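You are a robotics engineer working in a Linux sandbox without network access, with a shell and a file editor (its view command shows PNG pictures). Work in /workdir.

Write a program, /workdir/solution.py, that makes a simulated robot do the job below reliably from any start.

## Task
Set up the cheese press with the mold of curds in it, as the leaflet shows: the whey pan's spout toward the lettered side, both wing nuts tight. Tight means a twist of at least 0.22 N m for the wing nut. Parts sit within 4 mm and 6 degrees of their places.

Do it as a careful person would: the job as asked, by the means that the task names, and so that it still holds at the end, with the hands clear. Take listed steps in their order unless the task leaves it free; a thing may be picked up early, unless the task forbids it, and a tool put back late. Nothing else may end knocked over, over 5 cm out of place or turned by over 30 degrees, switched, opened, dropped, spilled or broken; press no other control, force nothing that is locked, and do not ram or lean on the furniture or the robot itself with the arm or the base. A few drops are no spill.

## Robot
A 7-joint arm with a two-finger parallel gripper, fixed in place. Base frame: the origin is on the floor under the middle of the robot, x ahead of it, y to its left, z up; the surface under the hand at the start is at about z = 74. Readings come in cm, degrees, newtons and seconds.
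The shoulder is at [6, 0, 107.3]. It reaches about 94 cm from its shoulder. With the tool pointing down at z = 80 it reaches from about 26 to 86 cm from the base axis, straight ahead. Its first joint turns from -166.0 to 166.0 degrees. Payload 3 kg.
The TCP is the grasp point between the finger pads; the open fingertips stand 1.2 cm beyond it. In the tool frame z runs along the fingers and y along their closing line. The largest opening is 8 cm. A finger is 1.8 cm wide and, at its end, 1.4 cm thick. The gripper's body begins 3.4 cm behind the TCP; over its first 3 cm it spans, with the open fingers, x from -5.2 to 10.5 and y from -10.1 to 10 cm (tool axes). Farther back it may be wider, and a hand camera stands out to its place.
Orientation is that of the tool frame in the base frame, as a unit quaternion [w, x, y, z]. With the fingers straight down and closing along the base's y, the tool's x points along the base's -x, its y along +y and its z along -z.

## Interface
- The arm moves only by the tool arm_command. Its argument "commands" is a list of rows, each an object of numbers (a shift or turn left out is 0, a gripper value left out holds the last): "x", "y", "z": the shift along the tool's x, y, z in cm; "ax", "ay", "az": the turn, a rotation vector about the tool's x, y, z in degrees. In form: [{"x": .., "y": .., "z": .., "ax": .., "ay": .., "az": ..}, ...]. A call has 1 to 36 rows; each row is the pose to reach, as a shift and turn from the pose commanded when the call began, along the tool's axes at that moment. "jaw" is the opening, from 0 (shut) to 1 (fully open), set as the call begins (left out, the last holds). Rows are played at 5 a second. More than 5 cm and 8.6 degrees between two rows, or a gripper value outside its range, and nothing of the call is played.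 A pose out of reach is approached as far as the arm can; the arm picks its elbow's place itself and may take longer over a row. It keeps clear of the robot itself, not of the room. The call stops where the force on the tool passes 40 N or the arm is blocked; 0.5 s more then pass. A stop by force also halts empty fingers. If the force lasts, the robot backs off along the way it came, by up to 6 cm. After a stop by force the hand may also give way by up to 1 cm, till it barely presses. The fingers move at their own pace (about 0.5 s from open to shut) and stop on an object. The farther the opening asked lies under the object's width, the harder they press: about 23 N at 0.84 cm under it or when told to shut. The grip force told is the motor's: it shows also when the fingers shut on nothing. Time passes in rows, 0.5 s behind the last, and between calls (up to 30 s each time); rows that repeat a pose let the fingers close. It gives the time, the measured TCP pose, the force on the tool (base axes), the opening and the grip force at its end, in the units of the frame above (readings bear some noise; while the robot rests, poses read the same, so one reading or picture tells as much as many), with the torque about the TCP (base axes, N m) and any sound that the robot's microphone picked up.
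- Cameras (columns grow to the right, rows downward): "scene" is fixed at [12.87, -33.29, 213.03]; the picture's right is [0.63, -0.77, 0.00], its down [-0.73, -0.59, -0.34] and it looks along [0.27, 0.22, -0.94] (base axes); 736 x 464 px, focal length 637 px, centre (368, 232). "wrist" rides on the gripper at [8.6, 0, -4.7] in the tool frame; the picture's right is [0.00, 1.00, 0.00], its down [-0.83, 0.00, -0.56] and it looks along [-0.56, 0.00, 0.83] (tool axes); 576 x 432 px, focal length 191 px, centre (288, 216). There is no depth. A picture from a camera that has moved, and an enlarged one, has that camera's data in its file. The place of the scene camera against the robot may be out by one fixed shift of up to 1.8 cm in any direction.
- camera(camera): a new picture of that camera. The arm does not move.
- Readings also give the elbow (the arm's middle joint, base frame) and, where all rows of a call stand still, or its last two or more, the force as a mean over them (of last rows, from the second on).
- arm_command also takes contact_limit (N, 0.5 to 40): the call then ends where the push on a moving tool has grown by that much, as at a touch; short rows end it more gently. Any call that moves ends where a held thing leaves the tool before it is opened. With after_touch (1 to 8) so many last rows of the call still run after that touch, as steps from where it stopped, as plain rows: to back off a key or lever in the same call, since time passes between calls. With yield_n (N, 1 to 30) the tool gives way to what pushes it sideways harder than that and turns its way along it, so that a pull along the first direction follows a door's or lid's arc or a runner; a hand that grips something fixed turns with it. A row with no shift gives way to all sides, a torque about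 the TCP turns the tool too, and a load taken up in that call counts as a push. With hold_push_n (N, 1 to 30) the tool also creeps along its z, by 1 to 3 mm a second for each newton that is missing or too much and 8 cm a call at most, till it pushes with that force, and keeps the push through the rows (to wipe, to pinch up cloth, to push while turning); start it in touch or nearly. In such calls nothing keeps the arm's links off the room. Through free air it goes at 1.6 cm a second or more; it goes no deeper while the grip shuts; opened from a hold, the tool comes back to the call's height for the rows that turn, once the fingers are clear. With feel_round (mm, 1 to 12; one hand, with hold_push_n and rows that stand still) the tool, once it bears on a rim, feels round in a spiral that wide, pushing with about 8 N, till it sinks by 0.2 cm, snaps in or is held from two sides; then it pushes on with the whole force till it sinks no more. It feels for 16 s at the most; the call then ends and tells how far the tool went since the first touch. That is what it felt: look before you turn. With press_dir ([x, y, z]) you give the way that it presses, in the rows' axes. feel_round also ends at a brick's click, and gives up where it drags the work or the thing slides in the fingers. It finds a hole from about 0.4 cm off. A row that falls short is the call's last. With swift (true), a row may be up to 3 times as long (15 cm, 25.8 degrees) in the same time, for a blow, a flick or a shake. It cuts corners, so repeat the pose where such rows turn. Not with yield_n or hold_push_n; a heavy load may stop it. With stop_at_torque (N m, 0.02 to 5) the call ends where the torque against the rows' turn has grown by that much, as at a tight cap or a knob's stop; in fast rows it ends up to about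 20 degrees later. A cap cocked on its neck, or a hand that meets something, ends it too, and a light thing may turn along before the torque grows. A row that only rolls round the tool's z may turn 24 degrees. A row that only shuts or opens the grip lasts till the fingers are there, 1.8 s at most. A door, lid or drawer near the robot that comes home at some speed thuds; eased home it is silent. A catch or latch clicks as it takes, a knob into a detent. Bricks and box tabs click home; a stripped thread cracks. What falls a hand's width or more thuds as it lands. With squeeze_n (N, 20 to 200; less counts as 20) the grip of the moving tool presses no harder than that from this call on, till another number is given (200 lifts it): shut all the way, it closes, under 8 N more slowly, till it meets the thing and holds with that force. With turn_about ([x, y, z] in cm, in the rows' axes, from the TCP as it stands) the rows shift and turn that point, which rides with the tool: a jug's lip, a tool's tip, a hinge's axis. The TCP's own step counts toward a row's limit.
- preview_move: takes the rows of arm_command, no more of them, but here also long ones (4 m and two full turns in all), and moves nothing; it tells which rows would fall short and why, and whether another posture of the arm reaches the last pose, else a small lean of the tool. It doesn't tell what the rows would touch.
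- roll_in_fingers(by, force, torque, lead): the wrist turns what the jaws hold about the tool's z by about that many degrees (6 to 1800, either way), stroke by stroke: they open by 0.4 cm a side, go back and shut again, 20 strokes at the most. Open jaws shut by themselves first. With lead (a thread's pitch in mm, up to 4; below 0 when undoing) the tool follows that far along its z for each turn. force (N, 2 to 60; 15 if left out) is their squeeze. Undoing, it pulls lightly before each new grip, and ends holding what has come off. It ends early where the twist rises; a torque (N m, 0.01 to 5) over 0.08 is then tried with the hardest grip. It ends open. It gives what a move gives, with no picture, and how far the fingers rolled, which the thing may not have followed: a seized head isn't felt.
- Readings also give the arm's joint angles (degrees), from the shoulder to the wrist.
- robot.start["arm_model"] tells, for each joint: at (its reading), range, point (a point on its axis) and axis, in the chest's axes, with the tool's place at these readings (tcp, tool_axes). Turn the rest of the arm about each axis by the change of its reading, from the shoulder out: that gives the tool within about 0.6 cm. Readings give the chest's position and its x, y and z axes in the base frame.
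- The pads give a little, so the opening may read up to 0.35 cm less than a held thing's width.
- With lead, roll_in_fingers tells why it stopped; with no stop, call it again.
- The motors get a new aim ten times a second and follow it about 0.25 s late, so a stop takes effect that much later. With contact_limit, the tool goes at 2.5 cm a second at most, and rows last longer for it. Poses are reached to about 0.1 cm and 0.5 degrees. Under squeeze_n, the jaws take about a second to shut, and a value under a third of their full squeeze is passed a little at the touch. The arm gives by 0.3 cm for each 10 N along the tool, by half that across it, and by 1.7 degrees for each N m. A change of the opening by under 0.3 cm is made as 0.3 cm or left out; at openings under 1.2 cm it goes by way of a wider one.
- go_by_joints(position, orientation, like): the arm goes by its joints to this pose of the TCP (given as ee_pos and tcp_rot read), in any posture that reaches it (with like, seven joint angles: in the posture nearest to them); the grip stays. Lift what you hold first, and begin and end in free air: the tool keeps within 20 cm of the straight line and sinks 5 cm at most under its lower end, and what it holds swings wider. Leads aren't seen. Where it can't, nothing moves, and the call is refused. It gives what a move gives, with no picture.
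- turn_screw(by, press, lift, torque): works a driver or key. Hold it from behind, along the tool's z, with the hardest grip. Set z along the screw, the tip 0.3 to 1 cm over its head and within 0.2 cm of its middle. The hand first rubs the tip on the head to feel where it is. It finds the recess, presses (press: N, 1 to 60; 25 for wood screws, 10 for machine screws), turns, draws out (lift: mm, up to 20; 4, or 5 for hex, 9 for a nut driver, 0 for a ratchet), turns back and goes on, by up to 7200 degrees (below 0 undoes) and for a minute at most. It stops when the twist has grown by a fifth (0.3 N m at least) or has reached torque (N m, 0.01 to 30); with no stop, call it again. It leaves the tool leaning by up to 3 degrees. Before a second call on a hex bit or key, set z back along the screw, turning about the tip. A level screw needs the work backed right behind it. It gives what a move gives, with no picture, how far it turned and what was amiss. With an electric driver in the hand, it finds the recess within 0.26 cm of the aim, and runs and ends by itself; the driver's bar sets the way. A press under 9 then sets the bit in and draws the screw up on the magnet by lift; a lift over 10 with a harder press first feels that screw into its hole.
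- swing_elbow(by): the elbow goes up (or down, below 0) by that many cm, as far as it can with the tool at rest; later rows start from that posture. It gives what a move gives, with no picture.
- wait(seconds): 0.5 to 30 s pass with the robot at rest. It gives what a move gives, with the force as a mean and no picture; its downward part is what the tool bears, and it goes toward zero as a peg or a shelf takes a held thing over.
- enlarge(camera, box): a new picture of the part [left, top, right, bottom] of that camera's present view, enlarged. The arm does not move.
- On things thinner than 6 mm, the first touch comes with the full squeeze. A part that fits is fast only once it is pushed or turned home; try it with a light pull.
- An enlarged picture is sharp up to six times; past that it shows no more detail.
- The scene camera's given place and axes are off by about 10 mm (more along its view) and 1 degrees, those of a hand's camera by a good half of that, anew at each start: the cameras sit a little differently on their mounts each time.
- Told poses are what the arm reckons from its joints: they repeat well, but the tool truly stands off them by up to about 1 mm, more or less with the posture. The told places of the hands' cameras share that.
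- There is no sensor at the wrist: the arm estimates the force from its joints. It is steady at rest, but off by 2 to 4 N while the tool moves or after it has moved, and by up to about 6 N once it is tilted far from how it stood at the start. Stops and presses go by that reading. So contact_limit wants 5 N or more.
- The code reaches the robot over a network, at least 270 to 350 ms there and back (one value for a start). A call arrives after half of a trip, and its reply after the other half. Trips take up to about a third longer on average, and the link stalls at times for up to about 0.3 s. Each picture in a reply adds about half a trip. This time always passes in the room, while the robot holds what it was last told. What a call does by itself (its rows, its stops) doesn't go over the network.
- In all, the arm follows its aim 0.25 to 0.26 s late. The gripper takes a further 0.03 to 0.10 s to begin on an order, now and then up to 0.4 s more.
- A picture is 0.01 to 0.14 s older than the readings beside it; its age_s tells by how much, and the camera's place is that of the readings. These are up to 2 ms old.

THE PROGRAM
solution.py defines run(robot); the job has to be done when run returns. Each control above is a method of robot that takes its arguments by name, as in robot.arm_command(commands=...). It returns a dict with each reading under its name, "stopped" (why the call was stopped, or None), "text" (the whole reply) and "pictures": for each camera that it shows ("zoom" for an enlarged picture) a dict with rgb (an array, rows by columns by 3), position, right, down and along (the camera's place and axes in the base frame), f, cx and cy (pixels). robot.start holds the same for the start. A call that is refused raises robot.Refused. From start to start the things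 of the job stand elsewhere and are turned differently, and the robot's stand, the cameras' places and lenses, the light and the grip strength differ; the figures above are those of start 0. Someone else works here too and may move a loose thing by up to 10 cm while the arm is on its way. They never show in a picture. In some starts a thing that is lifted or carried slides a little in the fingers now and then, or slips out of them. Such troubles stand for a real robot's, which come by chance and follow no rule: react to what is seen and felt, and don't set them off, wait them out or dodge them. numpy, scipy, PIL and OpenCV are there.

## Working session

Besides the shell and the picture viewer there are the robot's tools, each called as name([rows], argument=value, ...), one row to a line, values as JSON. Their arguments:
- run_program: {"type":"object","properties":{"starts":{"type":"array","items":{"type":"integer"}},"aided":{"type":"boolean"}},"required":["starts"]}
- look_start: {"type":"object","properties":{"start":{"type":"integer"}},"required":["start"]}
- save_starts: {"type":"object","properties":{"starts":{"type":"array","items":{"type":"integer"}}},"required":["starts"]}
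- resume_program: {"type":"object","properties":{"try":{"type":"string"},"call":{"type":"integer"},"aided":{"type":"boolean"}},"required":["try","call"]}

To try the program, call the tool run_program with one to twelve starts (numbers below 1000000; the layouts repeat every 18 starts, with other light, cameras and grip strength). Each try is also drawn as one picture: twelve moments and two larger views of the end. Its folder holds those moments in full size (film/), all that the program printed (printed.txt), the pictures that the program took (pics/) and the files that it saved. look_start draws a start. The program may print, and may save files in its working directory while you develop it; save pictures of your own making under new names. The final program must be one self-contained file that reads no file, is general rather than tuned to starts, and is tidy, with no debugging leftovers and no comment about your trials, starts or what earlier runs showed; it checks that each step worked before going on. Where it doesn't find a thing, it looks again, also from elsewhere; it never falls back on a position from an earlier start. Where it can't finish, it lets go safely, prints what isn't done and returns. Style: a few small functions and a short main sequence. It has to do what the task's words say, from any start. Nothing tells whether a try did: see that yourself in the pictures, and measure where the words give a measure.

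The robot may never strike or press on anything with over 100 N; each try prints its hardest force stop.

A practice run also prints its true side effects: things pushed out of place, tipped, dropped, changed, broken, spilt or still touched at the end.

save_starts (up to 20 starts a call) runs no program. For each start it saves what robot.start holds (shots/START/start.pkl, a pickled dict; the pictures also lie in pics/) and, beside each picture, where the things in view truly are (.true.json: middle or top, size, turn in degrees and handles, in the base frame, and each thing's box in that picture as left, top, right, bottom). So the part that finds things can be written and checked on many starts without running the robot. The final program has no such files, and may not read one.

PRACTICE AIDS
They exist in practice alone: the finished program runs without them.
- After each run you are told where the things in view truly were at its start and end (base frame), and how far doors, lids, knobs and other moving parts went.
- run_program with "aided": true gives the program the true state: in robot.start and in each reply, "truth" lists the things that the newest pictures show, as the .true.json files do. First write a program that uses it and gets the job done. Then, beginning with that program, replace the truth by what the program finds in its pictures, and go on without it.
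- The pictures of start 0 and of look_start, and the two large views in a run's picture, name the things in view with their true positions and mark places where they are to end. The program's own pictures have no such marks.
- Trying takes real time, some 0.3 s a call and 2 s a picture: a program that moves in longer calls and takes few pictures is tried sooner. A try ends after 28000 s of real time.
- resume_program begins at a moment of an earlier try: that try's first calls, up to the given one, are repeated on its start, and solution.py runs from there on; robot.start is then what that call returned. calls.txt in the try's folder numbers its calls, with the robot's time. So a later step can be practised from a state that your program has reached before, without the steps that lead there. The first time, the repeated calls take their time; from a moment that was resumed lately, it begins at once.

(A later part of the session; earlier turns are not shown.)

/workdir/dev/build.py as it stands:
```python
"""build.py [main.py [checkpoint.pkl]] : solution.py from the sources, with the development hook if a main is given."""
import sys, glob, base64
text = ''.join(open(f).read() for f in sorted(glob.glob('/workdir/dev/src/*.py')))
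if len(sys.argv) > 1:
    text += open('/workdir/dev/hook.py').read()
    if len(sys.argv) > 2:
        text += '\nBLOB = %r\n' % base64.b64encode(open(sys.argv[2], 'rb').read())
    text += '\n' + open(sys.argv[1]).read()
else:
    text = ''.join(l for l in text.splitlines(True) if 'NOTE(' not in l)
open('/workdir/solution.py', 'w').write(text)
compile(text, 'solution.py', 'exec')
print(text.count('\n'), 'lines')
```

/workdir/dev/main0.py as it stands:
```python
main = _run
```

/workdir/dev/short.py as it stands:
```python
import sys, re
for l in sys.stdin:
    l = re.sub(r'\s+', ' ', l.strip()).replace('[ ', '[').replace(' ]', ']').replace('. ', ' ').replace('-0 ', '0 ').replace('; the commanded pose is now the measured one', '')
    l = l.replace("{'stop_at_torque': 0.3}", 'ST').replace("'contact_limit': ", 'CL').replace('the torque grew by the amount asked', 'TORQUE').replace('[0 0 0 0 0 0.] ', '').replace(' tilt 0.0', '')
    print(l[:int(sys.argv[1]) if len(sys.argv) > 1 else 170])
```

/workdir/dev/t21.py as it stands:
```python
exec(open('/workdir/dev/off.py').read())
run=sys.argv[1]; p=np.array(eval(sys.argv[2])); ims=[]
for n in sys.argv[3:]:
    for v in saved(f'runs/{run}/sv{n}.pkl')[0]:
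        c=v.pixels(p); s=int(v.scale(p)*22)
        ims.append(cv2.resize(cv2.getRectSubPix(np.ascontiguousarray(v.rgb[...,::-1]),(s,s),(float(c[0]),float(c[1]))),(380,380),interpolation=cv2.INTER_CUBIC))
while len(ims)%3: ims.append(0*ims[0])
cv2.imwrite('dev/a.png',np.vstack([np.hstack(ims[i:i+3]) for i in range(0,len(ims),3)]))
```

```bash
cd /workdir; rm -rf dev/src_v6; cp -r dev/src dev/src_v6; python3 dev/build.py dev/main0.py; grep -c 'dip' solution.py; ls runs | tail -3
```

```text
1738 lines
0
048_start95
049_start98
050_start97
```

run_program(starts=[102,103,104,105,106,107,108,109,110,111,112,113], aided=true)

```text
start 102: the program ran to its end; ended at 1197 s after 543 calls; force stops 0; side effects: none; picture: runs/051_start102/film.png
truly, at the start (base frame, cm): cheese press middle [34.8, 45.7, 85.5], turned -133.0 degrees; whey pan middle [13.4, 57.4, 75.0], turned -167.0 degrees; cheese mold middle [47.5, 23.9, 78.1], turned -86.0 degrees; follower disc middle [57.8, 6.8, 75.6], turned -37.0 degrees; pusher block middle [2.3, 71.3, 76.2], turned 71.0 degrees; pressure bar middle [23.2, 72.9, 74.9], turned -46.0 degrees; press spring middle [55.1, 32.8, 75.7], turned 77.0 degrees; press spring middle [46.6, 41.0, 75.7], turned -156.0 degrees; top bar middle [48.0, 65.5, 74.8], turned 135.0 degrees; wing nut middle [36.6, 29.8, 75.2], turned -123.0 degrees; wing nut middle [53.3, 44.9, 75.2], turned 155.0 degrees
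truly, at the end (base frame, cm): cheese press middle [34.8, 45.7, 85.5], turned -133.0 degrees; whey pan middle [33.4, 47.0, 78.4], turned -133.0 degrees; cheese mold middle [34.7, 45.9, 81.8], turned -54.0 degrees; follower disc middle [34.6, 46.0, 84.8], turned 10.0 degrees; pusher block middle [34.6, 46.0, 86.7], turned 28.0 degrees; pressure bar middle [34.5, 45.9, 89.8], turned -133.0 degrees; press spring middle [40.9, 52.8, 92.4], turned 94.0 degrees; top bar middle [34.6, 46.0, 94.9], turned 47.0 degrees; wing nut middle [41.1, 52.8, 96.9], turned 63.0 degrees; wing nut middle [28.1, 38.9, 96.9], turned -94.0 degrees
The press is set up and both wing nuts are tight.

start 103: the program ran to its end; ended at 1918 s after 904 calls; force stops 0; side effects: none; picture: runs/051_start103/film.png
truly, at the start (base frame, cm): cheese press middle [47.2, 1.0, 85.5], turned -87.0 degrees; whey pan middle [42.0, 28.0, 75.0], turned -6.0 degrees; cheese mold middle [37.5, -23.9, 78.1], turned -121.0 degrees; follower disc middle [51.2, -43.2, 75.6], turned 68.0 degrees; pusher block middle [64.7, 24.7, 76.2], turned -112.0 degrees; pressure bar middle [55.6, 28.0, 74.9], turned -90.0 degrees; press spring middle [63.5, -2.3, 75.7], turned 110.0 degrees; press spring middle [61.6, -24.9, 75.7], turned -109.0 degrees; top bar middle [53.7, 49.7, 74.8], turned 7.0 degrees; wing nut middle [61.1, -20.0, 75.2], turned 11.0 degrees; wing nut middle [55.0, -28.9, 75.2], turned -85.0 degrees
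truly, at the end (base frame, cm): cheese press middle [47.2, 1.0, 85.5], turned -87.0 degrees; whey pan middle [45.3, 0.9, 78.4], turned -87.0 degrees; cheese mold middle [47.0, 1.0, 81.8], turned -2.0 degrees; follower disc middle [47.1, 1.0, 84.8], turned 146.0 degrees; pusher block middle [47.1, 1.0, 86.7], turned -124.0 degrees; pressure bar middle [46.9, 1.0, 89.8], turned -87.0 degrees; press spring middle [46.2, 10.3, 92.4], turned -19.0 degrees; top bar middle [46.8, 1.0, 94.9], turned 93.0 degrees; wing nut middle [47.5, -8.5, 96.9], turned 164.0 degrees; wing nut middle [46.4, 10.5, 96.9], turned -77.0 degrees
Again: the arm did not arrive (stopped in row 5: the held thing left the tool; the commanded pose is now the measured one).
Again: the mold is not where it was.
Again: the arm did not arrive (stopped in row 3: the held thing left the tool; the commanded pose is now the measured one).
Again: the arm did not arrive (stopped in row 6: the held thing left the tool; the commanded pose is now the measured one).
Again: the arm did not arrive (stopped in row 3: the held thing left the tool; the commanded pose is now the measured one).
Again: the spring is not where it was.
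Again: the spring is not where it was.
Again: the spring is not where it was.
Again: the spring is not where it was.
Again: the arm did not arrive (stopped in row 6: the held thing left the tool; the commanded pose is now the measured one).
Again: the arm did not arrive (stopped in row 3: the held thing left the tool; the commanded pose is now the measured one).
Again: the arm did not arrive (stopped in row 10: the held thing left the tool; the commanded pose is now the measured one).
Again: the arm did not arrive (stopped in row 27: the held thing left the tool; the commanded pose is now the measured one).
The press is set up and both wing nuts are tight.

start 104: the program ran to its end; ended at 1328 s after 624 calls; force stops 0; side effects: none; picture: runs/051_start104/film.png
truly, at the start (base frame, cm): cheese press middle [45.9, 6.1, 85.5], turned 174.0 degrees; whey pan middle [39.4, 26.6, 75.0], turned -86.0 degrees; cheese mold middle [43.7, -20.5, 78.1], turned -5.0 degrees; follower disc middle [57.9, -40.8, 75.6], turned 117.0 degrees; pusher block middle [34.6, 45.5, 76.2], turned 157.0 degrees; pressure bar middle [53.1, 34.5, 74.9], turned -81.0 degrees; press spring middle [45.6, -32.6, 75.7], turned -111.0 degrees; press spring middle [40.9, -9.7, 75.7], turned 162.0 degrees; top bar middle [67.5, 36.3, 74.8], turned -116.0 degrees; wing nut middle [56.4, -8.0, 75.2], turned -143.0 degrees; wing nut middle [54.5, -15.2, 75.2], turned -23.0 degrees; leaflet middle [71.8, -9.9, 87.3], turned -92.0 degrees
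truly, at the end (base frame, cm): cheese press middle [45.9, 6.1, 85.5], turned 174.0 degrees; whey pan middle [46.2, 8.0, 78.4], turned 174.0 degrees; cheese mold middle [46.0, 6.2, 81.8], turned 35.0 degrees; follower disc middle [46.0, 6.3, 84.8], turned 158.0 degrees; pusher block middle [45.9, 6.3, 86.7], turned 106.0 degrees; pressure bar middle [45.9, 6.2, 89.8], turned 174.0 degrees; press spring middle [55.2, 5.4, 92.4], turned -72.0 degrees; press spring middle [36.5, 7.2, 92.4], turned 157.0 degrees; top bar middle [45.9, 6.2, 94.9], turned 174.0 degrees; wing nut middle [36.4, 7.3, 96.9], turned 100.0 degrees; wing nut middle [55.3, 5.3, 96.9], turned 4.0 degrees
Again: the arm did not arrive (stopped in row 3: the held thing left the tool; the commanded pose is now the measured one).
Again: the follower disc is not where it was.
Again: the arm did not arrive (stopped in row 8: the held thing left the tool; the commanded pose is now the measured one).
Again: the arm cannot go there (it found no way there; nothing moved).
The press is set up and both wing nuts are tight.

start 105: the program ran to its end; ended at 1267 s after 578 calls; force stops 0; side effects: none; picture: runs/051_start105/film.png
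truly, at the start (base frame, cm): cheese press middle [40.2, 34.8, 85.5], turned -47.0 degrees; whey pan middle [17.6, 48.9, 75.0], turned -119.0 degrees; cheese mold middle [51.2, 12.8, 78.1], turned 32.0 degrees; follower disc middle [77.9, 10.4, 75.6], turned -175.0 degrees; pusher block middle [28.6, 57.7, 76.2], turned -75.0 degrees; pressure bar middle [25.8, 76.1, 74.9], turned 52.0 degrees; press spring middle [57.0, 46.0, 75.7], turned -143.0 degrees; press spring middle [61.5, 20.2, 75.7], turned -64.0 degrees; top bar middle [44.5, 67.6, 74.8], turned 147.0 degrees; wing nut middle [63.3, 32.0, 75.2], turned -135.0 degrees; wing nut middle [70.0, 23.4, 75.2], turned 108.0 degrees
truly, at the end (base frame, cm): cheese press middle [40.2, 34.9, 85.5], turned -47.0 degrees; whey pan middle [38.9, 33.6, 78.4], turned -47.0 degrees; cheese mold middle [40.0, 34.7, 81.8], turned 92.0 degrees; follower disc middle [40.1, 34.8, 84.8], turned -118.0 degrees; pusher block middle [40.1, 34.8, 86.7], turned -92.0 degrees; pressure bar middle [40.0, 34.7, 89.8], turned 133.0 degrees; press spring middle [33.7, 41.6, 92.4], turned -129.0 degrees; press spring middle [46.6, 27.8, 92.4], turned -20.0 degrees; top bar middle [40.1, 34.8, 94.9], turned 133.0 degrees; wing nut middle [46.5, 27.7, 96.9], turned -56.0 degrees; wing nut middle [33.6, 41.6, 96.9], turned -129.0 degrees
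Again: the arm did not arrive (stopped in row 4: the force on the tool changed by as much as was asked; the commanded pose now lies on the row's line, as far along as the tool got).
Again: the pressure bar is not where it was.
The press is set up and both wing nuts are tight.

start 106: the program ran to its end; ended at 1242 s after 552 calls; force stops 0; side effects: none; picture: runs/051_start106/film.png
truly, at the start (base frame, cm): cheese press middle [41.8, 34.3, 85.5], turned 25.0 degrees; whey pan middle [23.9, 48.7, 75.0], turned -68.0 degrees; cheese mold middle [54.3, 15.4, 78.1], turned -35.0 degrees; follower disc middle [68.3, 0.4, 75.6], turned -163.0 degrees; pusher block middle [13.3, 63.3, 76.2], turned 134.0 degrees; pressure bar middle [43.9, 75.8, 74.9], turned 140.0 degrees; press spring middle [62.4, 8.2, 75.7], turned -42.0 degrees; press spring middle [54.2, 49.8, 75.7], turned 137.0 degrees; top bar middle [40.7, 64.9, 74.8], turned -48.0 degrees; wing nut middle [65.9, 24.7, 75.2], turned 107.0 degrees; wing nut middle [70.3, 14.9, 75.2], turned 56.0 degrees
truly, at the end (base frame, cm): cheese press middle [41.8, 34.3, 85.5], turned 25.0 degrees; whey pan middle [42.7, 32.4, 78.4], turned 25.0 degrees; cheese mold middle [41.9, 34.1, 81.8], turned -10.0 degrees; follower disc middle [41.9, 34.2, 84.8], turned -108.0 degrees; pusher block middle [41.9, 34.2, 86.7], turned 99.0 degrees; pressure bar middle [41.8, 34.2, 89.8], turned -155.0 degrees; top bar middle [41.9, 34.2, 94.9], turned -155.0 degrees; wing nut middle [33.3, 30.1, 96.9], turned -137.0 degrees; wing nut middle [50.5, 38.1, 96.9], turned 127.0 degrees
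The press is set up and both wing nuts are tight.

start 107: the program ran to its end; ended at 1165 s after 528 calls; force stops 0; side effects: none; picture: runs/051_start107/film.png
truly, at the start (base frame, cm): cheese press middle [44.8, 3.9, 85.5], turned 92.0 degrees; whey pan middle [36.9, 28.8, 75.0], turned 76.0 degrees; cheese mold middle [57.8, -23.1, 78.1], turned 90.0 degrees; follower disc middle [52.7, -44.7, 75.6], turned -94.0 degrees; pusher block middle [47.7, 41.8, 76.2], turned 112.0 degrees; pressure bar middle [71.6, 15.8, 74.9], turned 11.0 degrees; press spring middle [66.8, -15.8, 75.7], turned 80.0 degrees; press spring middle [67.0, -30.3, 75.7], turned 41.0 degrees; top bar middle [60.3, 31.1, 74.8], turned -13.0 degrees; wing nut middle [38.5, -25.8, 75.2], turned 85.0 degrees; wing nut middle [39.8, -44.8, 75.2], turned -167.0 degrees
truly, at the end (base frame, cm): cheese press middle [44.8, 3.9, 85.5], turned 91.0 degrees; whey pan middle [46.7, 4.0, 78.4], turned 92.0 degrees; cheese mold middle [45.0, 3.9, 81.8], turned 152.0 degrees; follower disc middle [45.1, 3.9, 84.8], turned -17.0 degrees; pusher block middle [45.1, 3.9, 86.7], turned 84.0 degrees; pressure bar middle [45.0, 3.9, 89.8], turned -88.0 degrees; top bar middle [45.0, 3.9, 94.9], turned 92.0 degrees; wing nut middle [45.3, -5.6, 96.9], turned 168.0 degrees; wing nut middle [44.8, 13.4, 96.9], turned -82.0 degrees
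The press is set up and both wing nuts are tight.

start 108: the program ran to its end; ended at 1214 s after 571 calls; force stops 0; side effects: none; picture: runs/051_start108/film.png
truly, at the start (base frame, cm): cheese press middle [47.3, 4.0, 85.5], turned -90.0 degrees; whey pan middle [39.8, 31.8, 75.0], turned 33.0 degrees; cheese mold middle [41.9, -18.3, 78.1], turned -29.0 degrees; follower disc middle [40.5, -40.3, 75.6], turned 78.0 degrees; pusher block middle [45.0, 49.0, 76.2], turned 13.0 degrees; pressure bar middle [54.7, 34.6, 74.9], turned -88.0 degrees; press spring middle [34.7, -7.1, 75.7], turned 166.0 degrees; press spring middle [59.7, -9.7, 75.7], turned -70.0 degrees; top bar middle [62.1, 27.2, 74.8], turned -97.0 degrees; wing nut middle [61.0, -21.9, 75.2], turned 139.0 degrees; wing nut middle [58.8, -32.3, 75.2], turned -102.0 degrees
truly, at the end (base frame, cm): cheese press middle [47.2, 4.0, 85.5], turned -90.0 degrees; whey pan middle [45.2, 4.0, 78.4], turned -91.0 degrees; cheese mold middle [47.1, 4.0, 81.8], turned 17.0 degrees; follower disc middle [47.2, 4.0, 84.8], turned 150.0 degrees; pusher block middle [47.2, 4.0, 86.7], turned -32.0 degrees; pressure bar middle [47.0, 4.0, 89.8], turned -90.0 degrees; press spring middle [46.8, 13.3, 92.4], turned -34.0 degrees; top bar middle [46.9, 4.1, 94.9], turned -91.0 degrees; wing nut middle [47.0, -5.5, 96.9], turned 171.0 degrees; wing nut middle [47.0, 13.5, 96.9], turned -83.0 degrees
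Again: the arm did not arrive (stopped in row 4: the held thing left the tool; the commanded pose is now the measured one).
The press is set up and both wing nuts are tight.

start 109: the program ran to its end; ended at 1184 s after 535 calls; force stops 1, the hardest at 52 N; side effects: none; picture: runs/051_start109/film.png
truly, at the start (base frame, cm): cheese press middle [36.8, 40.2, 85.5], turned 113.0 degrees; whey pan middle [8.3, 52.9, 75.0], turned -37.0 degrees; cheese mold middle [59.9, 2.0, 78.1], turned -78.0 degrees; follower disc middle [66.6, 23.0, 75.6], turned -134.0 degrees; pusher block middle [2.7, 70.4, 76.2], turned -10.0 degrees; pressure bar middle [14.6, 72.9, 74.9], turned 139.0 degrees; press spring middle [59.3, 31.2, 75.7], turned 116.0 degrees; press spring middle [78.1, 28.2, 75.7], turned 149.0 degrees; top bar middle [37.4, 67.0, 74.8], turned 149.0 degrees; wing nut middle [54.6, 50.7, 75.2], turned 83.0 degrees; wing nut middle [61.9, 37.0, 75.2], turned 87.0 degrees
truly, at the end (base frame, cm): cheese press middle [36.8, 40.2, 85.5], turned 114.0 degrees; whey pan middle [38.6, 41.0, 78.4], turned 114.0 degrees; cheese mold middle [37.0, 40.3, 81.8], turned -25.0 degrees; follower disc middle [37.1, 40.3, 84.8], turned -111.0 degrees; pusher block middle [37.0, 40.3, 86.7], turned -62.0 degrees; pressure bar middle [37.0, 40.2, 89.8], turned 114.0 degrees; press spring middle [33.1, 48.8, 92.4], turned 140.0 degrees; press spring middle [40.7, 31.6, 92.4], turned 174.0 degrees; top bar middle [36.9, 40.3, 94.9], turned 114.0 degrees; wing nut middle [33.2, 49.0, 96.9], turned 148.0 degrees; wing nut middle [40.8, 31.6, 96.9], turned -141.0 degrees
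The press is set up and both wing nuts are tight.

start 110: the program ran to its end; ended at 1390 s after 617 calls; force stops 0; side effects: none; picture: runs/051_start110/film.png
truly, at the start (base frame, cm): cheese press middle [50.6, 43.1, 85.5], turned 131.0 degrees; whey pan middle [24.5, 51.9, 75.0], turned 72.0 degrees; cheese mold middle [53.6, 15.1, 78.1], turned -151.0 degrees; follower disc middle [70.9, 10.3, 75.6], turned 74.0 degrees; pusher block middle [13.2, 71.6, 76.2], turned -19.0 degrees; pressure bar middle [29.3, 69.0, 74.9], turned -44.0 degrees; press spring middle [59.2, 55.3, 75.7], turned 62.0 degrees; press spring middle [48.0, 27.4, 75.7], turned -171.0 degrees; top bar middle [36.8, 78.2, 74.8], turned 138.0 degrees; wing nut middle [78.6, 27.9, 75.2], turned -71.0 degrees; wing nut middle [69.3, 33.0, 75.2], turned -81.0 degrees
truly, at the end (base frame, cm): cheese press middle [50.6, 43.1, 85.5], turned 131.0 degrees; whey pan middle [52.1, 44.2, 78.4], turned 131.0 degrees; cheese mold middle [50.8, 43.3, 81.8], turned -94.0 degrees; follower disc middle [50.9, 43.4, 84.8], turned 130.0 degrees; pusher block middle [50.9, 43.4, 86.7], turned -54.0 degrees; pressure bar middle [50.8, 43.2, 89.8], turned -49.0 degrees; press spring middle [44.6, 50.4, 92.4], turned 118.0 degrees; press spring middle [56.9, 36.2, 92.4], turned -175.0 degrees; top bar middle [50.6, 43.2, 94.9], turned -49.0 degrees; wing nut middle [57.0, 36.1, 96.9], turned 31.0 degrees; wing nut middle [44.5, 50.4, 96.9], turned 137.0 degrees
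Again: the arm did not arrive (stopped in row 8: the held thing left the tool; the commanded pose is now the measured one).
The press is set up and both wing nuts are tight.

start 111: the program ran to its end; ended at 4244 s after 2321 calls; force stops 0; side effects: none; picture: runs/051_start111/film.png
truly, at the start (base frame, cm): cheese press middle [22.3, 41.4, 85.5], turned -37.0 degrees; whey pan middle [7.9, 59.4, 75.0], turned -48.0 degrees; cheese mold middle [40.3, 24.9, 78.1], turned 115.0 degrees; follower disc middle [56.0, 16.5, 75.6], turned -11.0 degrees; pusher block middle [0.9, 73.4, 76.2], turned -33.0 degrees; pressure bar middle [12.1, 73.2, 74.9], turned -42.0 degrees; press spring middle [24.5, 60.4, 75.7], turned 139.0 degrees; press spring middle [38.0, 64.2, 75.7], turned 95.0 degrees; top bar middle [27.8, 77.9, 74.8], turned -48.0 degrees; wing nut middle [66.8, 21.4, 75.2], turned 25.0 degrees; wing nut middle [53.3, 36.6, 75.2], turned 126.0 degrees
truly, at the end (base frame, cm): cheese press middle [22.3, 41.4, 85.5], turned -37.0 degrees; whey pan middle [7.9, 59.4, 75.0], turned -48.0 degrees; cheese mold middle [40.3, 24.9, 78.1], turned 115.0 degrees; follower disc middle [56.0, 16.5, 75.6], turned -11.0 degrees; pusher block middle [0.9, 73.4, 76.2], turned -33.0 degrees; pressure bar middle [12.1, 73.2, 74.9], turned -42.0 degrees; press spring middle [24.5, 60.4, 75.7], turned 139.0 degrees; press spring middle [38.0, 64.2, 75.7], turned 95.0 degrees; top bar middle [27.8, 77.9, 74.8], turned -48.0 degrees; wing nut middle [66.8, 21.4, 75.2], turned 25.0 degrees; wing nut middle [53.3, 36.6, 75.2], turned 126.0 degrees
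Again: the whey pan is not to be seen.
Again: the whey pan is not to be seen.
Again: the whey pan is not to be seen.
Again: the whey pan is not to be seen.
Again: the whey pan is not to be seen.
Again: the whey pan is not to be seen.
Again: the whey pan is not to be seen.
Again: the whey pan is not to be seen.
Again: the whey pan is not to be seen.
Again: the whey pan is not to be seen.
Again: the whey pan is not to be seen.
Again: the whey pan is not to be seen.
Again: the whey pan is not to be seen.
Again: the whey pan is not to be seen.
Again: the whey pan is not to be seen.
Again: the whey pan is not to be seen.
Not done: the whey pan is not in its place.

start 112: the program ran to its end; ended at 1224 s after 557 calls; force stops 0; side effects: none; picture: runs/051_start112/film.png
truly, at the start (base frame, cm): cheese press middle [36.8, 33.0, 85.5], turned -44.0 degrees; whey pan middle [18.7, 47.8, 75.0], turned -31.0 degrees; cheese mold middle [57.5, 22.0, 78.1], turned -26.0 degrees; follower disc middle [56.8, 3.0, 75.6], turned -53.0 degrees; pusher block middle [5.2, 57.0, 76.2], turned -135.0 degrees; pressure bar middle [29.2, 63.1, 74.9], turned -72.0 degrees; press spring middle [33.3, 20.2, 75.7], turned 168.0 degrees; press spring middle [76.0, 2.1, 75.7], turned -33.0 degrees; top bar middle [50.2, 56.3, 74.8], turned -155.0 degrees; wing nut middle [54.0, 36.9, 75.2], turned -154.0 degrees; wing nut middle [69.2, 17.6, 75.2], turned -162.0 degrees
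truly, at the end (base frame, cm): cheese press middle [36.8, 33.0, 85.5], turned -44.0 degrees; whey pan middle [35.5, 31.7, 78.4], turned -44.0 degrees; cheese mold middle [36.6, 32.9, 81.8], turned 61.0 degrees; follower disc middle [36.6, 32.9, 84.8], turned 8.0 degrees; pusher block middle [36.6, 32.9, 86.7], turned -164.0 degrees; pressure bar middle [36.6, 32.8, 89.8], turned -44.0 degrees; press spring middle [43.3, 26.2, 92.4], turned 168.0 degrees; press spring middle [29.7, 39.3, 92.4], turned 27.0 degrees; top bar middle [36.5, 32.8, 94.9], turned -45.0 degrees; wing nut middle [43.4, 26.2, 96.9], turned 30.0 degrees; wing nut middle [29.9, 39.5, 96.9], turned 151.0 degrees
The press is set up and both wing nuts are tight.

start 113: the program ran to its end; ended at 1428 s after 654 calls; force stops 0; side effects: none; picture: runs/051_start113/film.png
truly, at the start (base frame, cm): cheese press middle [35.6, 46.6, 85.5], turned -68.0 degrees; whey pan middle [7.5, 64.4, 75.0], turned 160.0 degrees; cheese mold middle [49.3, 23.2, 78.1], turned -50.0 degrees; follower disc middle [56.4, 11.3, 75.6], turned -22.0 degrees; pusher block middle [-0.1, 76.0, 76.2], turned 41.0 degrees; pressure bar middle [19.3, 73.9, 74.9], turned -50.0 degrees; press spring middle [28.6, 29.2, 75.7], turned 98.0 degrees; press spring middle [42.7, 61.8, 75.7], turned 136.0 degrees; top bar middle [36.0, 78.4, 74.8], turned -22.0 degrees; wing nut middle [60.3, 27.8, 75.2], turned -53.0 degrees; wing nut middle [59.9, 37.5, 75.2], turned 63.0 degrees; leaflet middle [73.4, 59.5, 87.3], turned -39.0 degrees
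truly, at the end (base frame, cm): cheese press middle [35.6, 46.6, 85.5], turned -68.0 degrees; whey pan middle [33.7, 45.9, 78.4], turned -68.0 degrees; cheese mold middle [35.3, 46.5, 81.8], turned 11.0 degrees; follower disc middle [35.3, 46.5, 84.8], turned 30.0 degrees; pusher block middle [35.2, 46.5, 86.7], turned 2.0 degrees; pressure bar middle [35.4, 46.5, 89.8], turned -68.0 degrees; press spring middle [31.6, 55.2, 92.4], turned 115.0 degrees; press spring middle [38.8, 37.8, 92.4], turned 162.0 degrees; top bar middle [35.2, 46.4, 94.9], turned -68.0 degrees; wing nut middle [31.7, 55.3, 96.9], turned -30.0 degrees; wing nut middle [38.9, 37.7, 96.9], turned -135.0 degrees
Again: the mold is not where it was.
Again: the pusher block is not in the fingers as it was.
Again: the top bar is not where it was.
The press is set up and both wing nuts are tight.
```

```bash
cd /workdir; L=runs/051_start111/log.txt; grep 'FIND\|ASKEW\|^ fit\|SURVEY' $L | python3 dev/short.py 170 2>/dev/null | head -34; L=runs/051_start109/log.txt; n=$(grep -n 'passed its limit' $L | head -1| cut -d: -f1); sed -n "$((n-6)),$((n+4))p" $L | python3 dev/short.py 260; python3 dev/t21.py 051_start111 "[7.9,59.4,75]" 2 3 4 6
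```

```text
SURVEY 1
FIND press [21.98 40.97] -37 err 0.29
fit p15 cheese press q 0.87 at [21.88 41.37 74.] moved [-0.32 -0.14 0 0 0 0.57] err [-0.27 0.17 0.] -0.6 true tilt 0 mount [0.24 0.05 0.93 0.44 0.41 0.69]
fit p15 cheese press q 0.88 at [21.88 41.37 74.] moved [0 0 0 0 0 -0.01] err [-0.27 0.17 0.] -0.6 true tilt 0 mount [0.26 0.1 0.94 0.52 0.39 0.67]
fit p15 cheese press q 0.88 at [21.88 41.37 74.] moved [0 0 0 0 0 -0.01] err [-0.27 0.17 0.] -0.6 true tilt 0 mount [0.26 0.11 0.94 0.54 0.39 0.67]
fit p15 cheese press q 0.54 at [21.88 41.36 74.] moved [0 0.01 0 0 0 -0.1] err [-0.27 0.16 0.] 179.3 true tilt 0 mount [0.24 0.12 0.96 0.59 0.4 0.77]
SURVEY 2
FIND leaflet [65.88 53.11] -28 err 99.0
FIND whey pan NONE
FIND mold [39.83 24.97] 0 err 0.47
FIND pressure bar NONE
FIND top bar NONE
FIND follower disc [55.37 16.5] 0 err 0.63
FIND pusher block NONE
FIND wing nut [66.1 21.36] 25 err 0.7
FIND wing nut [52.85 36.48] 126 err 0.47
FIND spring [37.88 64.24] 0 err 0.12
FIND spring [24.27 60.37] 0 err 0.24
SURVEY 3
FIND whey pan NONE TRUE [([7.9, 59.4, 75.0], 0)] 0
SURVEY 4
FIND whey pan NONE TRUE [([7.9, 59.4, 75.0], 0)] 0
SURVEY 5
FIND whey pan NONE TRUE [([7.9, 59.4, 75.0], 0)] 0
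SURVEY 6
FIND whey pan NONE TRUE [([7.9, 59.4, 75.0], 0)] 0
SURVEY 7
FIND whey pan NONE TRUE [([7.9, 59.4, 75.0], 0)] 0
SURVEY 8
FIND whey pan NONE TRUE [([7.9, 59.4, 75.0], 0)] 0
SURVEY 9
FIND whey pan NONE TRUE [([7.9, 59.4, 75.0], 0)] 0
SURVEY 10
fit p100 whey pan q 0.16 at [21.89 41.43 77.38] moved [-0.02 0.06 0 0 0 0.56] err [12.77 -19.08 3.38] 12.1 true tilt 0
> put
#74 162s arm 36 [-4.83 0.04 22.82 -0.5 0.13 -0.54] {CL12} -> [31.6 37.92 81.94] F [0.5 -0.3 1.1] M [0.01 0.19 -0.01] w 0.3 26.2 [49 14 8 147 35 14 90]
fit p43 cheese press q 0.96 at [37.02 40.15 74.] moved [0.02 -0.02 0 0 0 -0.04] err [-0.01 -0.15 0.] 0.3 true tilt 0
fit p44 whey pan q 0.75 at [36.96 40.18 79.75] tilt 0.41 moved [0 -0.05 0.01 -0.21 0.09 -0.2] err [-0.03 -0.15 0.05] -0.4 true tilt 0
fit p44 whey pan q 0.75 at [36.96 40.18 79.75] tilt 0.41 moved [0 -0.05 0.02 -0.24 0.09 -0.2] err [-0.03 -0.15 0.05] -0.4 true tilt 0
#77 165s arm 2 [-0.21 0.04 0.93 0.06 -0.39 0.28] {CL12} -> [31.6 37.93 80.96] F [0.6 -1.7 0.8] M [0.22 0.07 0.2] w 0.3 26.2 89
#78 167s arm 5 [-0.35 -0.01 1.66 0 0 -0.] {CL7} -> [31.68 37.9 79.79] F [-0.5 0.9 1.8] M [-0.15 0.08 0.08] w 0.3 26.1 88 stopped in row 5: the force on the tool passed its limit at
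seat whey pan 0.23
#79 169s arm 2 {'jaw': 0.25} -> [31.67 37.92 79.61] F [-0.8 0.5 3.1] M [-0.01 0.04 0.13] w 1.96 0.1 87
#80 170s arm 4 [1.04 0.06 -4.89 0 0 0.] -> [31.69 37.99 84.65] F [1.2 -0.2 1.6] M [0.1 0.11 -0.29] w 1.96 0.1 94
fit p45 cheese press q 0.97 at [37.01 40.11 74.] moved [-0.03 0.03 0 0 0 0.12] err [-0.02 -0.19 0.] -0.6 true tilt 0
```

View /workdir/dev/a.png

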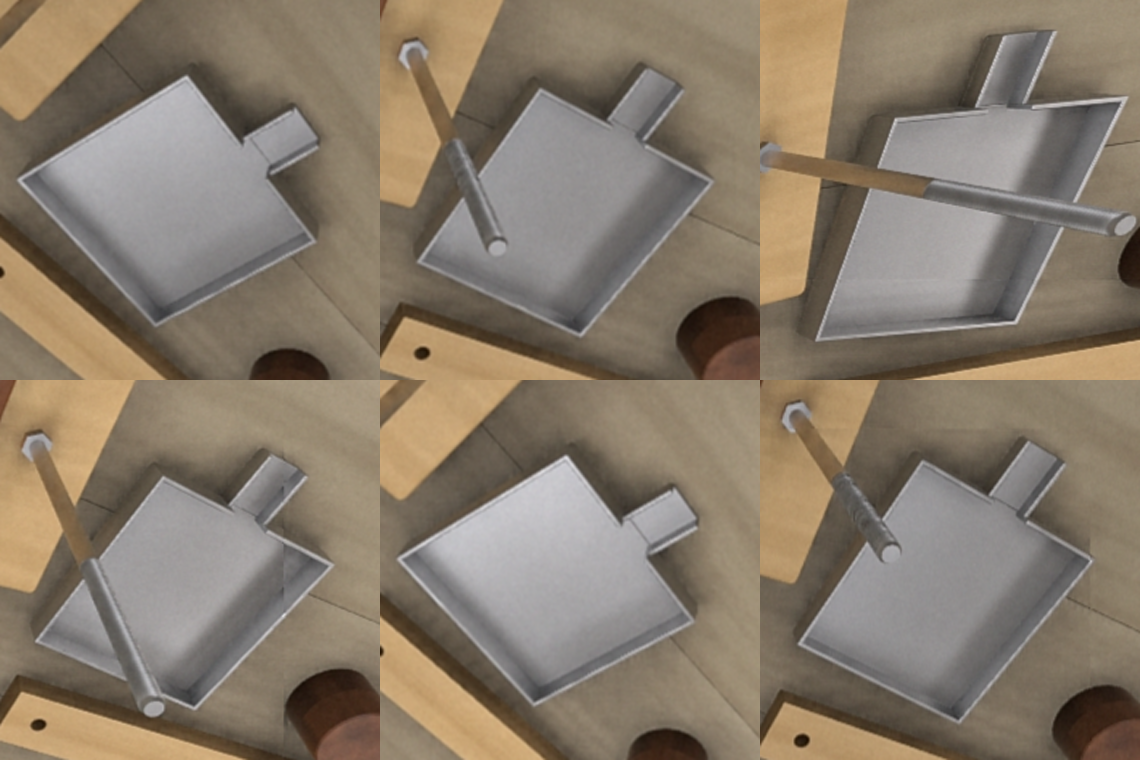

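```bash
cd /workdir; ls; ls dev dev/src; wc -l dev/src/*; cat dev/t25.py; cat dev/t28.py
```

```text
dev
pics
runs
shots
solution.py
start0
dev:
a.png
b.png
build.py
collect.py
e1.py
e2.py
e3.py
e4.py
e5.py
e6.py
e7.py
ed.py
found_18.pkl
found_19.pkl
found_20.pkl
found_21.pkl
found_22.pkl
found_23.pkl
found_24.pkl
found_25.pkl
found_26.pkl
grid.py
hook.py
m1.py
m2.py
m3.py
m4.py
m_scene0.png
m_scene1.png
m_scene2.png
m_wrist0.png
m_wrist1.png
m_wrist2.png
main0.py
main1.py
main10.py
main10a.py
main11.py
main12.py
main13.py
main14.py
main15.py
main16.py
main2.py
main3.py
main4.py
main5.py
main6.py
main7.py
main8.py
main9.py
mainx.py
map_18.png
map_19.png
map_20.png
map_21.png
map_22.png
map_23.png
map_24.png
map_25.png
map_26.png
meas.py
mksurvey.py
mont.py
off.py
press.pkl
press2.pkl
rep.py
short.py
src
src_v1
src_v2
src_v3
src_v4
src_v5
src_v6
sum3.py
sv_18.pkl
sv_19.pkl
sv_20.pkl
sv_21.pkl
sv_22.pkl
sv_23.pkl
sv_24.pkl
sv_25.pkl
sv_26.pkl
t1.py
t10.py
t11.py
t12.py
t13.py
t14.py
t15.py
t16.py
t17.py
t18.py
t19.py
t2.py
t20.py
t21.py
t22.py
t23.py
t24.py
t25.py
t26.py
t27.py
t28.py
t29.py
t3.py
t4.py
t5.py
t6.py
t7.py
t8.py
t9.py
tq.py
wrap.py
wrap2.py

dev/src:
10_geometry.py
20_parts.py
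30_vision.py
40_find.py
50_arm.py
60_steps.py
  142 dev/src/10_geometry.py
  192 dev/src/20_parts.py
  190 dev/src/30_vision.py
  169 dev/src/40_find.py
  313 dev/src/50_arm.py
  560 dev/src/60_steps.py
 1566 total
exec(open('/workdir/dev/off.py').read())
ims=[]
for run in sys.argv[1:]:
    d=glob.glob(f'runs/*_start{run}')[-1]
    job,s=load_job(d+'/cp_find_parts0.pkl')
    views,known,truth=saved(d+'/sv2.pkl'); sv=Survey(views,known)
    tot=0;cnt=1e-3
    for v,c in zip(views,sv.covers):
        p=chart_pixels(v,0); m=(v.shows(p)*(sample(c,p)==0))[...,None]
        tot=tot+sample(np.ascontiguousarray(v.rgb[...,::-1]),p)*m.astype(float); cnt=cnt+m
    im=np.uint8(tot/cnt).copy()
    cs=cv2.findContours(np.uint8(job.top),cv2.RETR_EXTERNAL,cv2.CHAIN_APPROX_NONE)[0]
    cv2.drawContours(im,cs,-1,(0,0,255),1)
    r=cv2.minAreaRect(cs[0]); print(run,np.array(r[1])*CELL,r[2])
    im=im[::-1].copy(); cv2.putText(im,run,(5,15),0,0.5,(255,255,255)); ims.append(im)
while len(ims)%4: ims.append(0*ims[0])
cv2.imwrite('dev/a.png',np.vstack([np.hstack(ims[i:i+4]) for i in range(0,len(ims),4)]))
exec(open('/workdir/dev/off.py').read())
ims=[]
for d in sorted(glob.glob(f'runs/{sys.argv[1]}*'), key=lambda d:int(d.split('start')[1])):
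    job,s=load_job(d+'/cp_find_parts0.pkl')
    views,known,truth=saved(d+'/sv2.pkl'); sv=Survey(views,known)
    found = [sv.find(LEAFLET, 0.3)] + [sv.find(kind) for kind in LARGEST_FIRST]
    errs=[min(apart(f.at,t.at) for t in job.things if t.kind is f.kind) if f else -1 for f in found]
    print(d,np.round(errs,1),flush=True)
    job.top=sv.top&~sv.clutter(); plot_job(job,'dev/b.png')
    s=pickle.load(open(d+'/cp_find_parts0.pkl','rb'))
    pickle.dump(np.packbits(job.top),open(d+'/top.pkl','wb'))
    im=cv2.resize(cv2.imread('dev/b.png'),None,fx=0.36,fy=0.36,interpolation=cv2.INTER_AREA)
    cv2.putText(im,d.split('start')[1],(5,15),0,0.5,(255,255,255)); ims.append(cv2.copyMakeBorder(im,1,1,1,1,0,value=(255,255,255)))
while len(ims)%6: ims.append(0*ims[0])
cv2.imwrite('dev/a.png',np.vstack([np.hstack(ims[i:i+6]) for i in range(0,len(ims),6)]))
```

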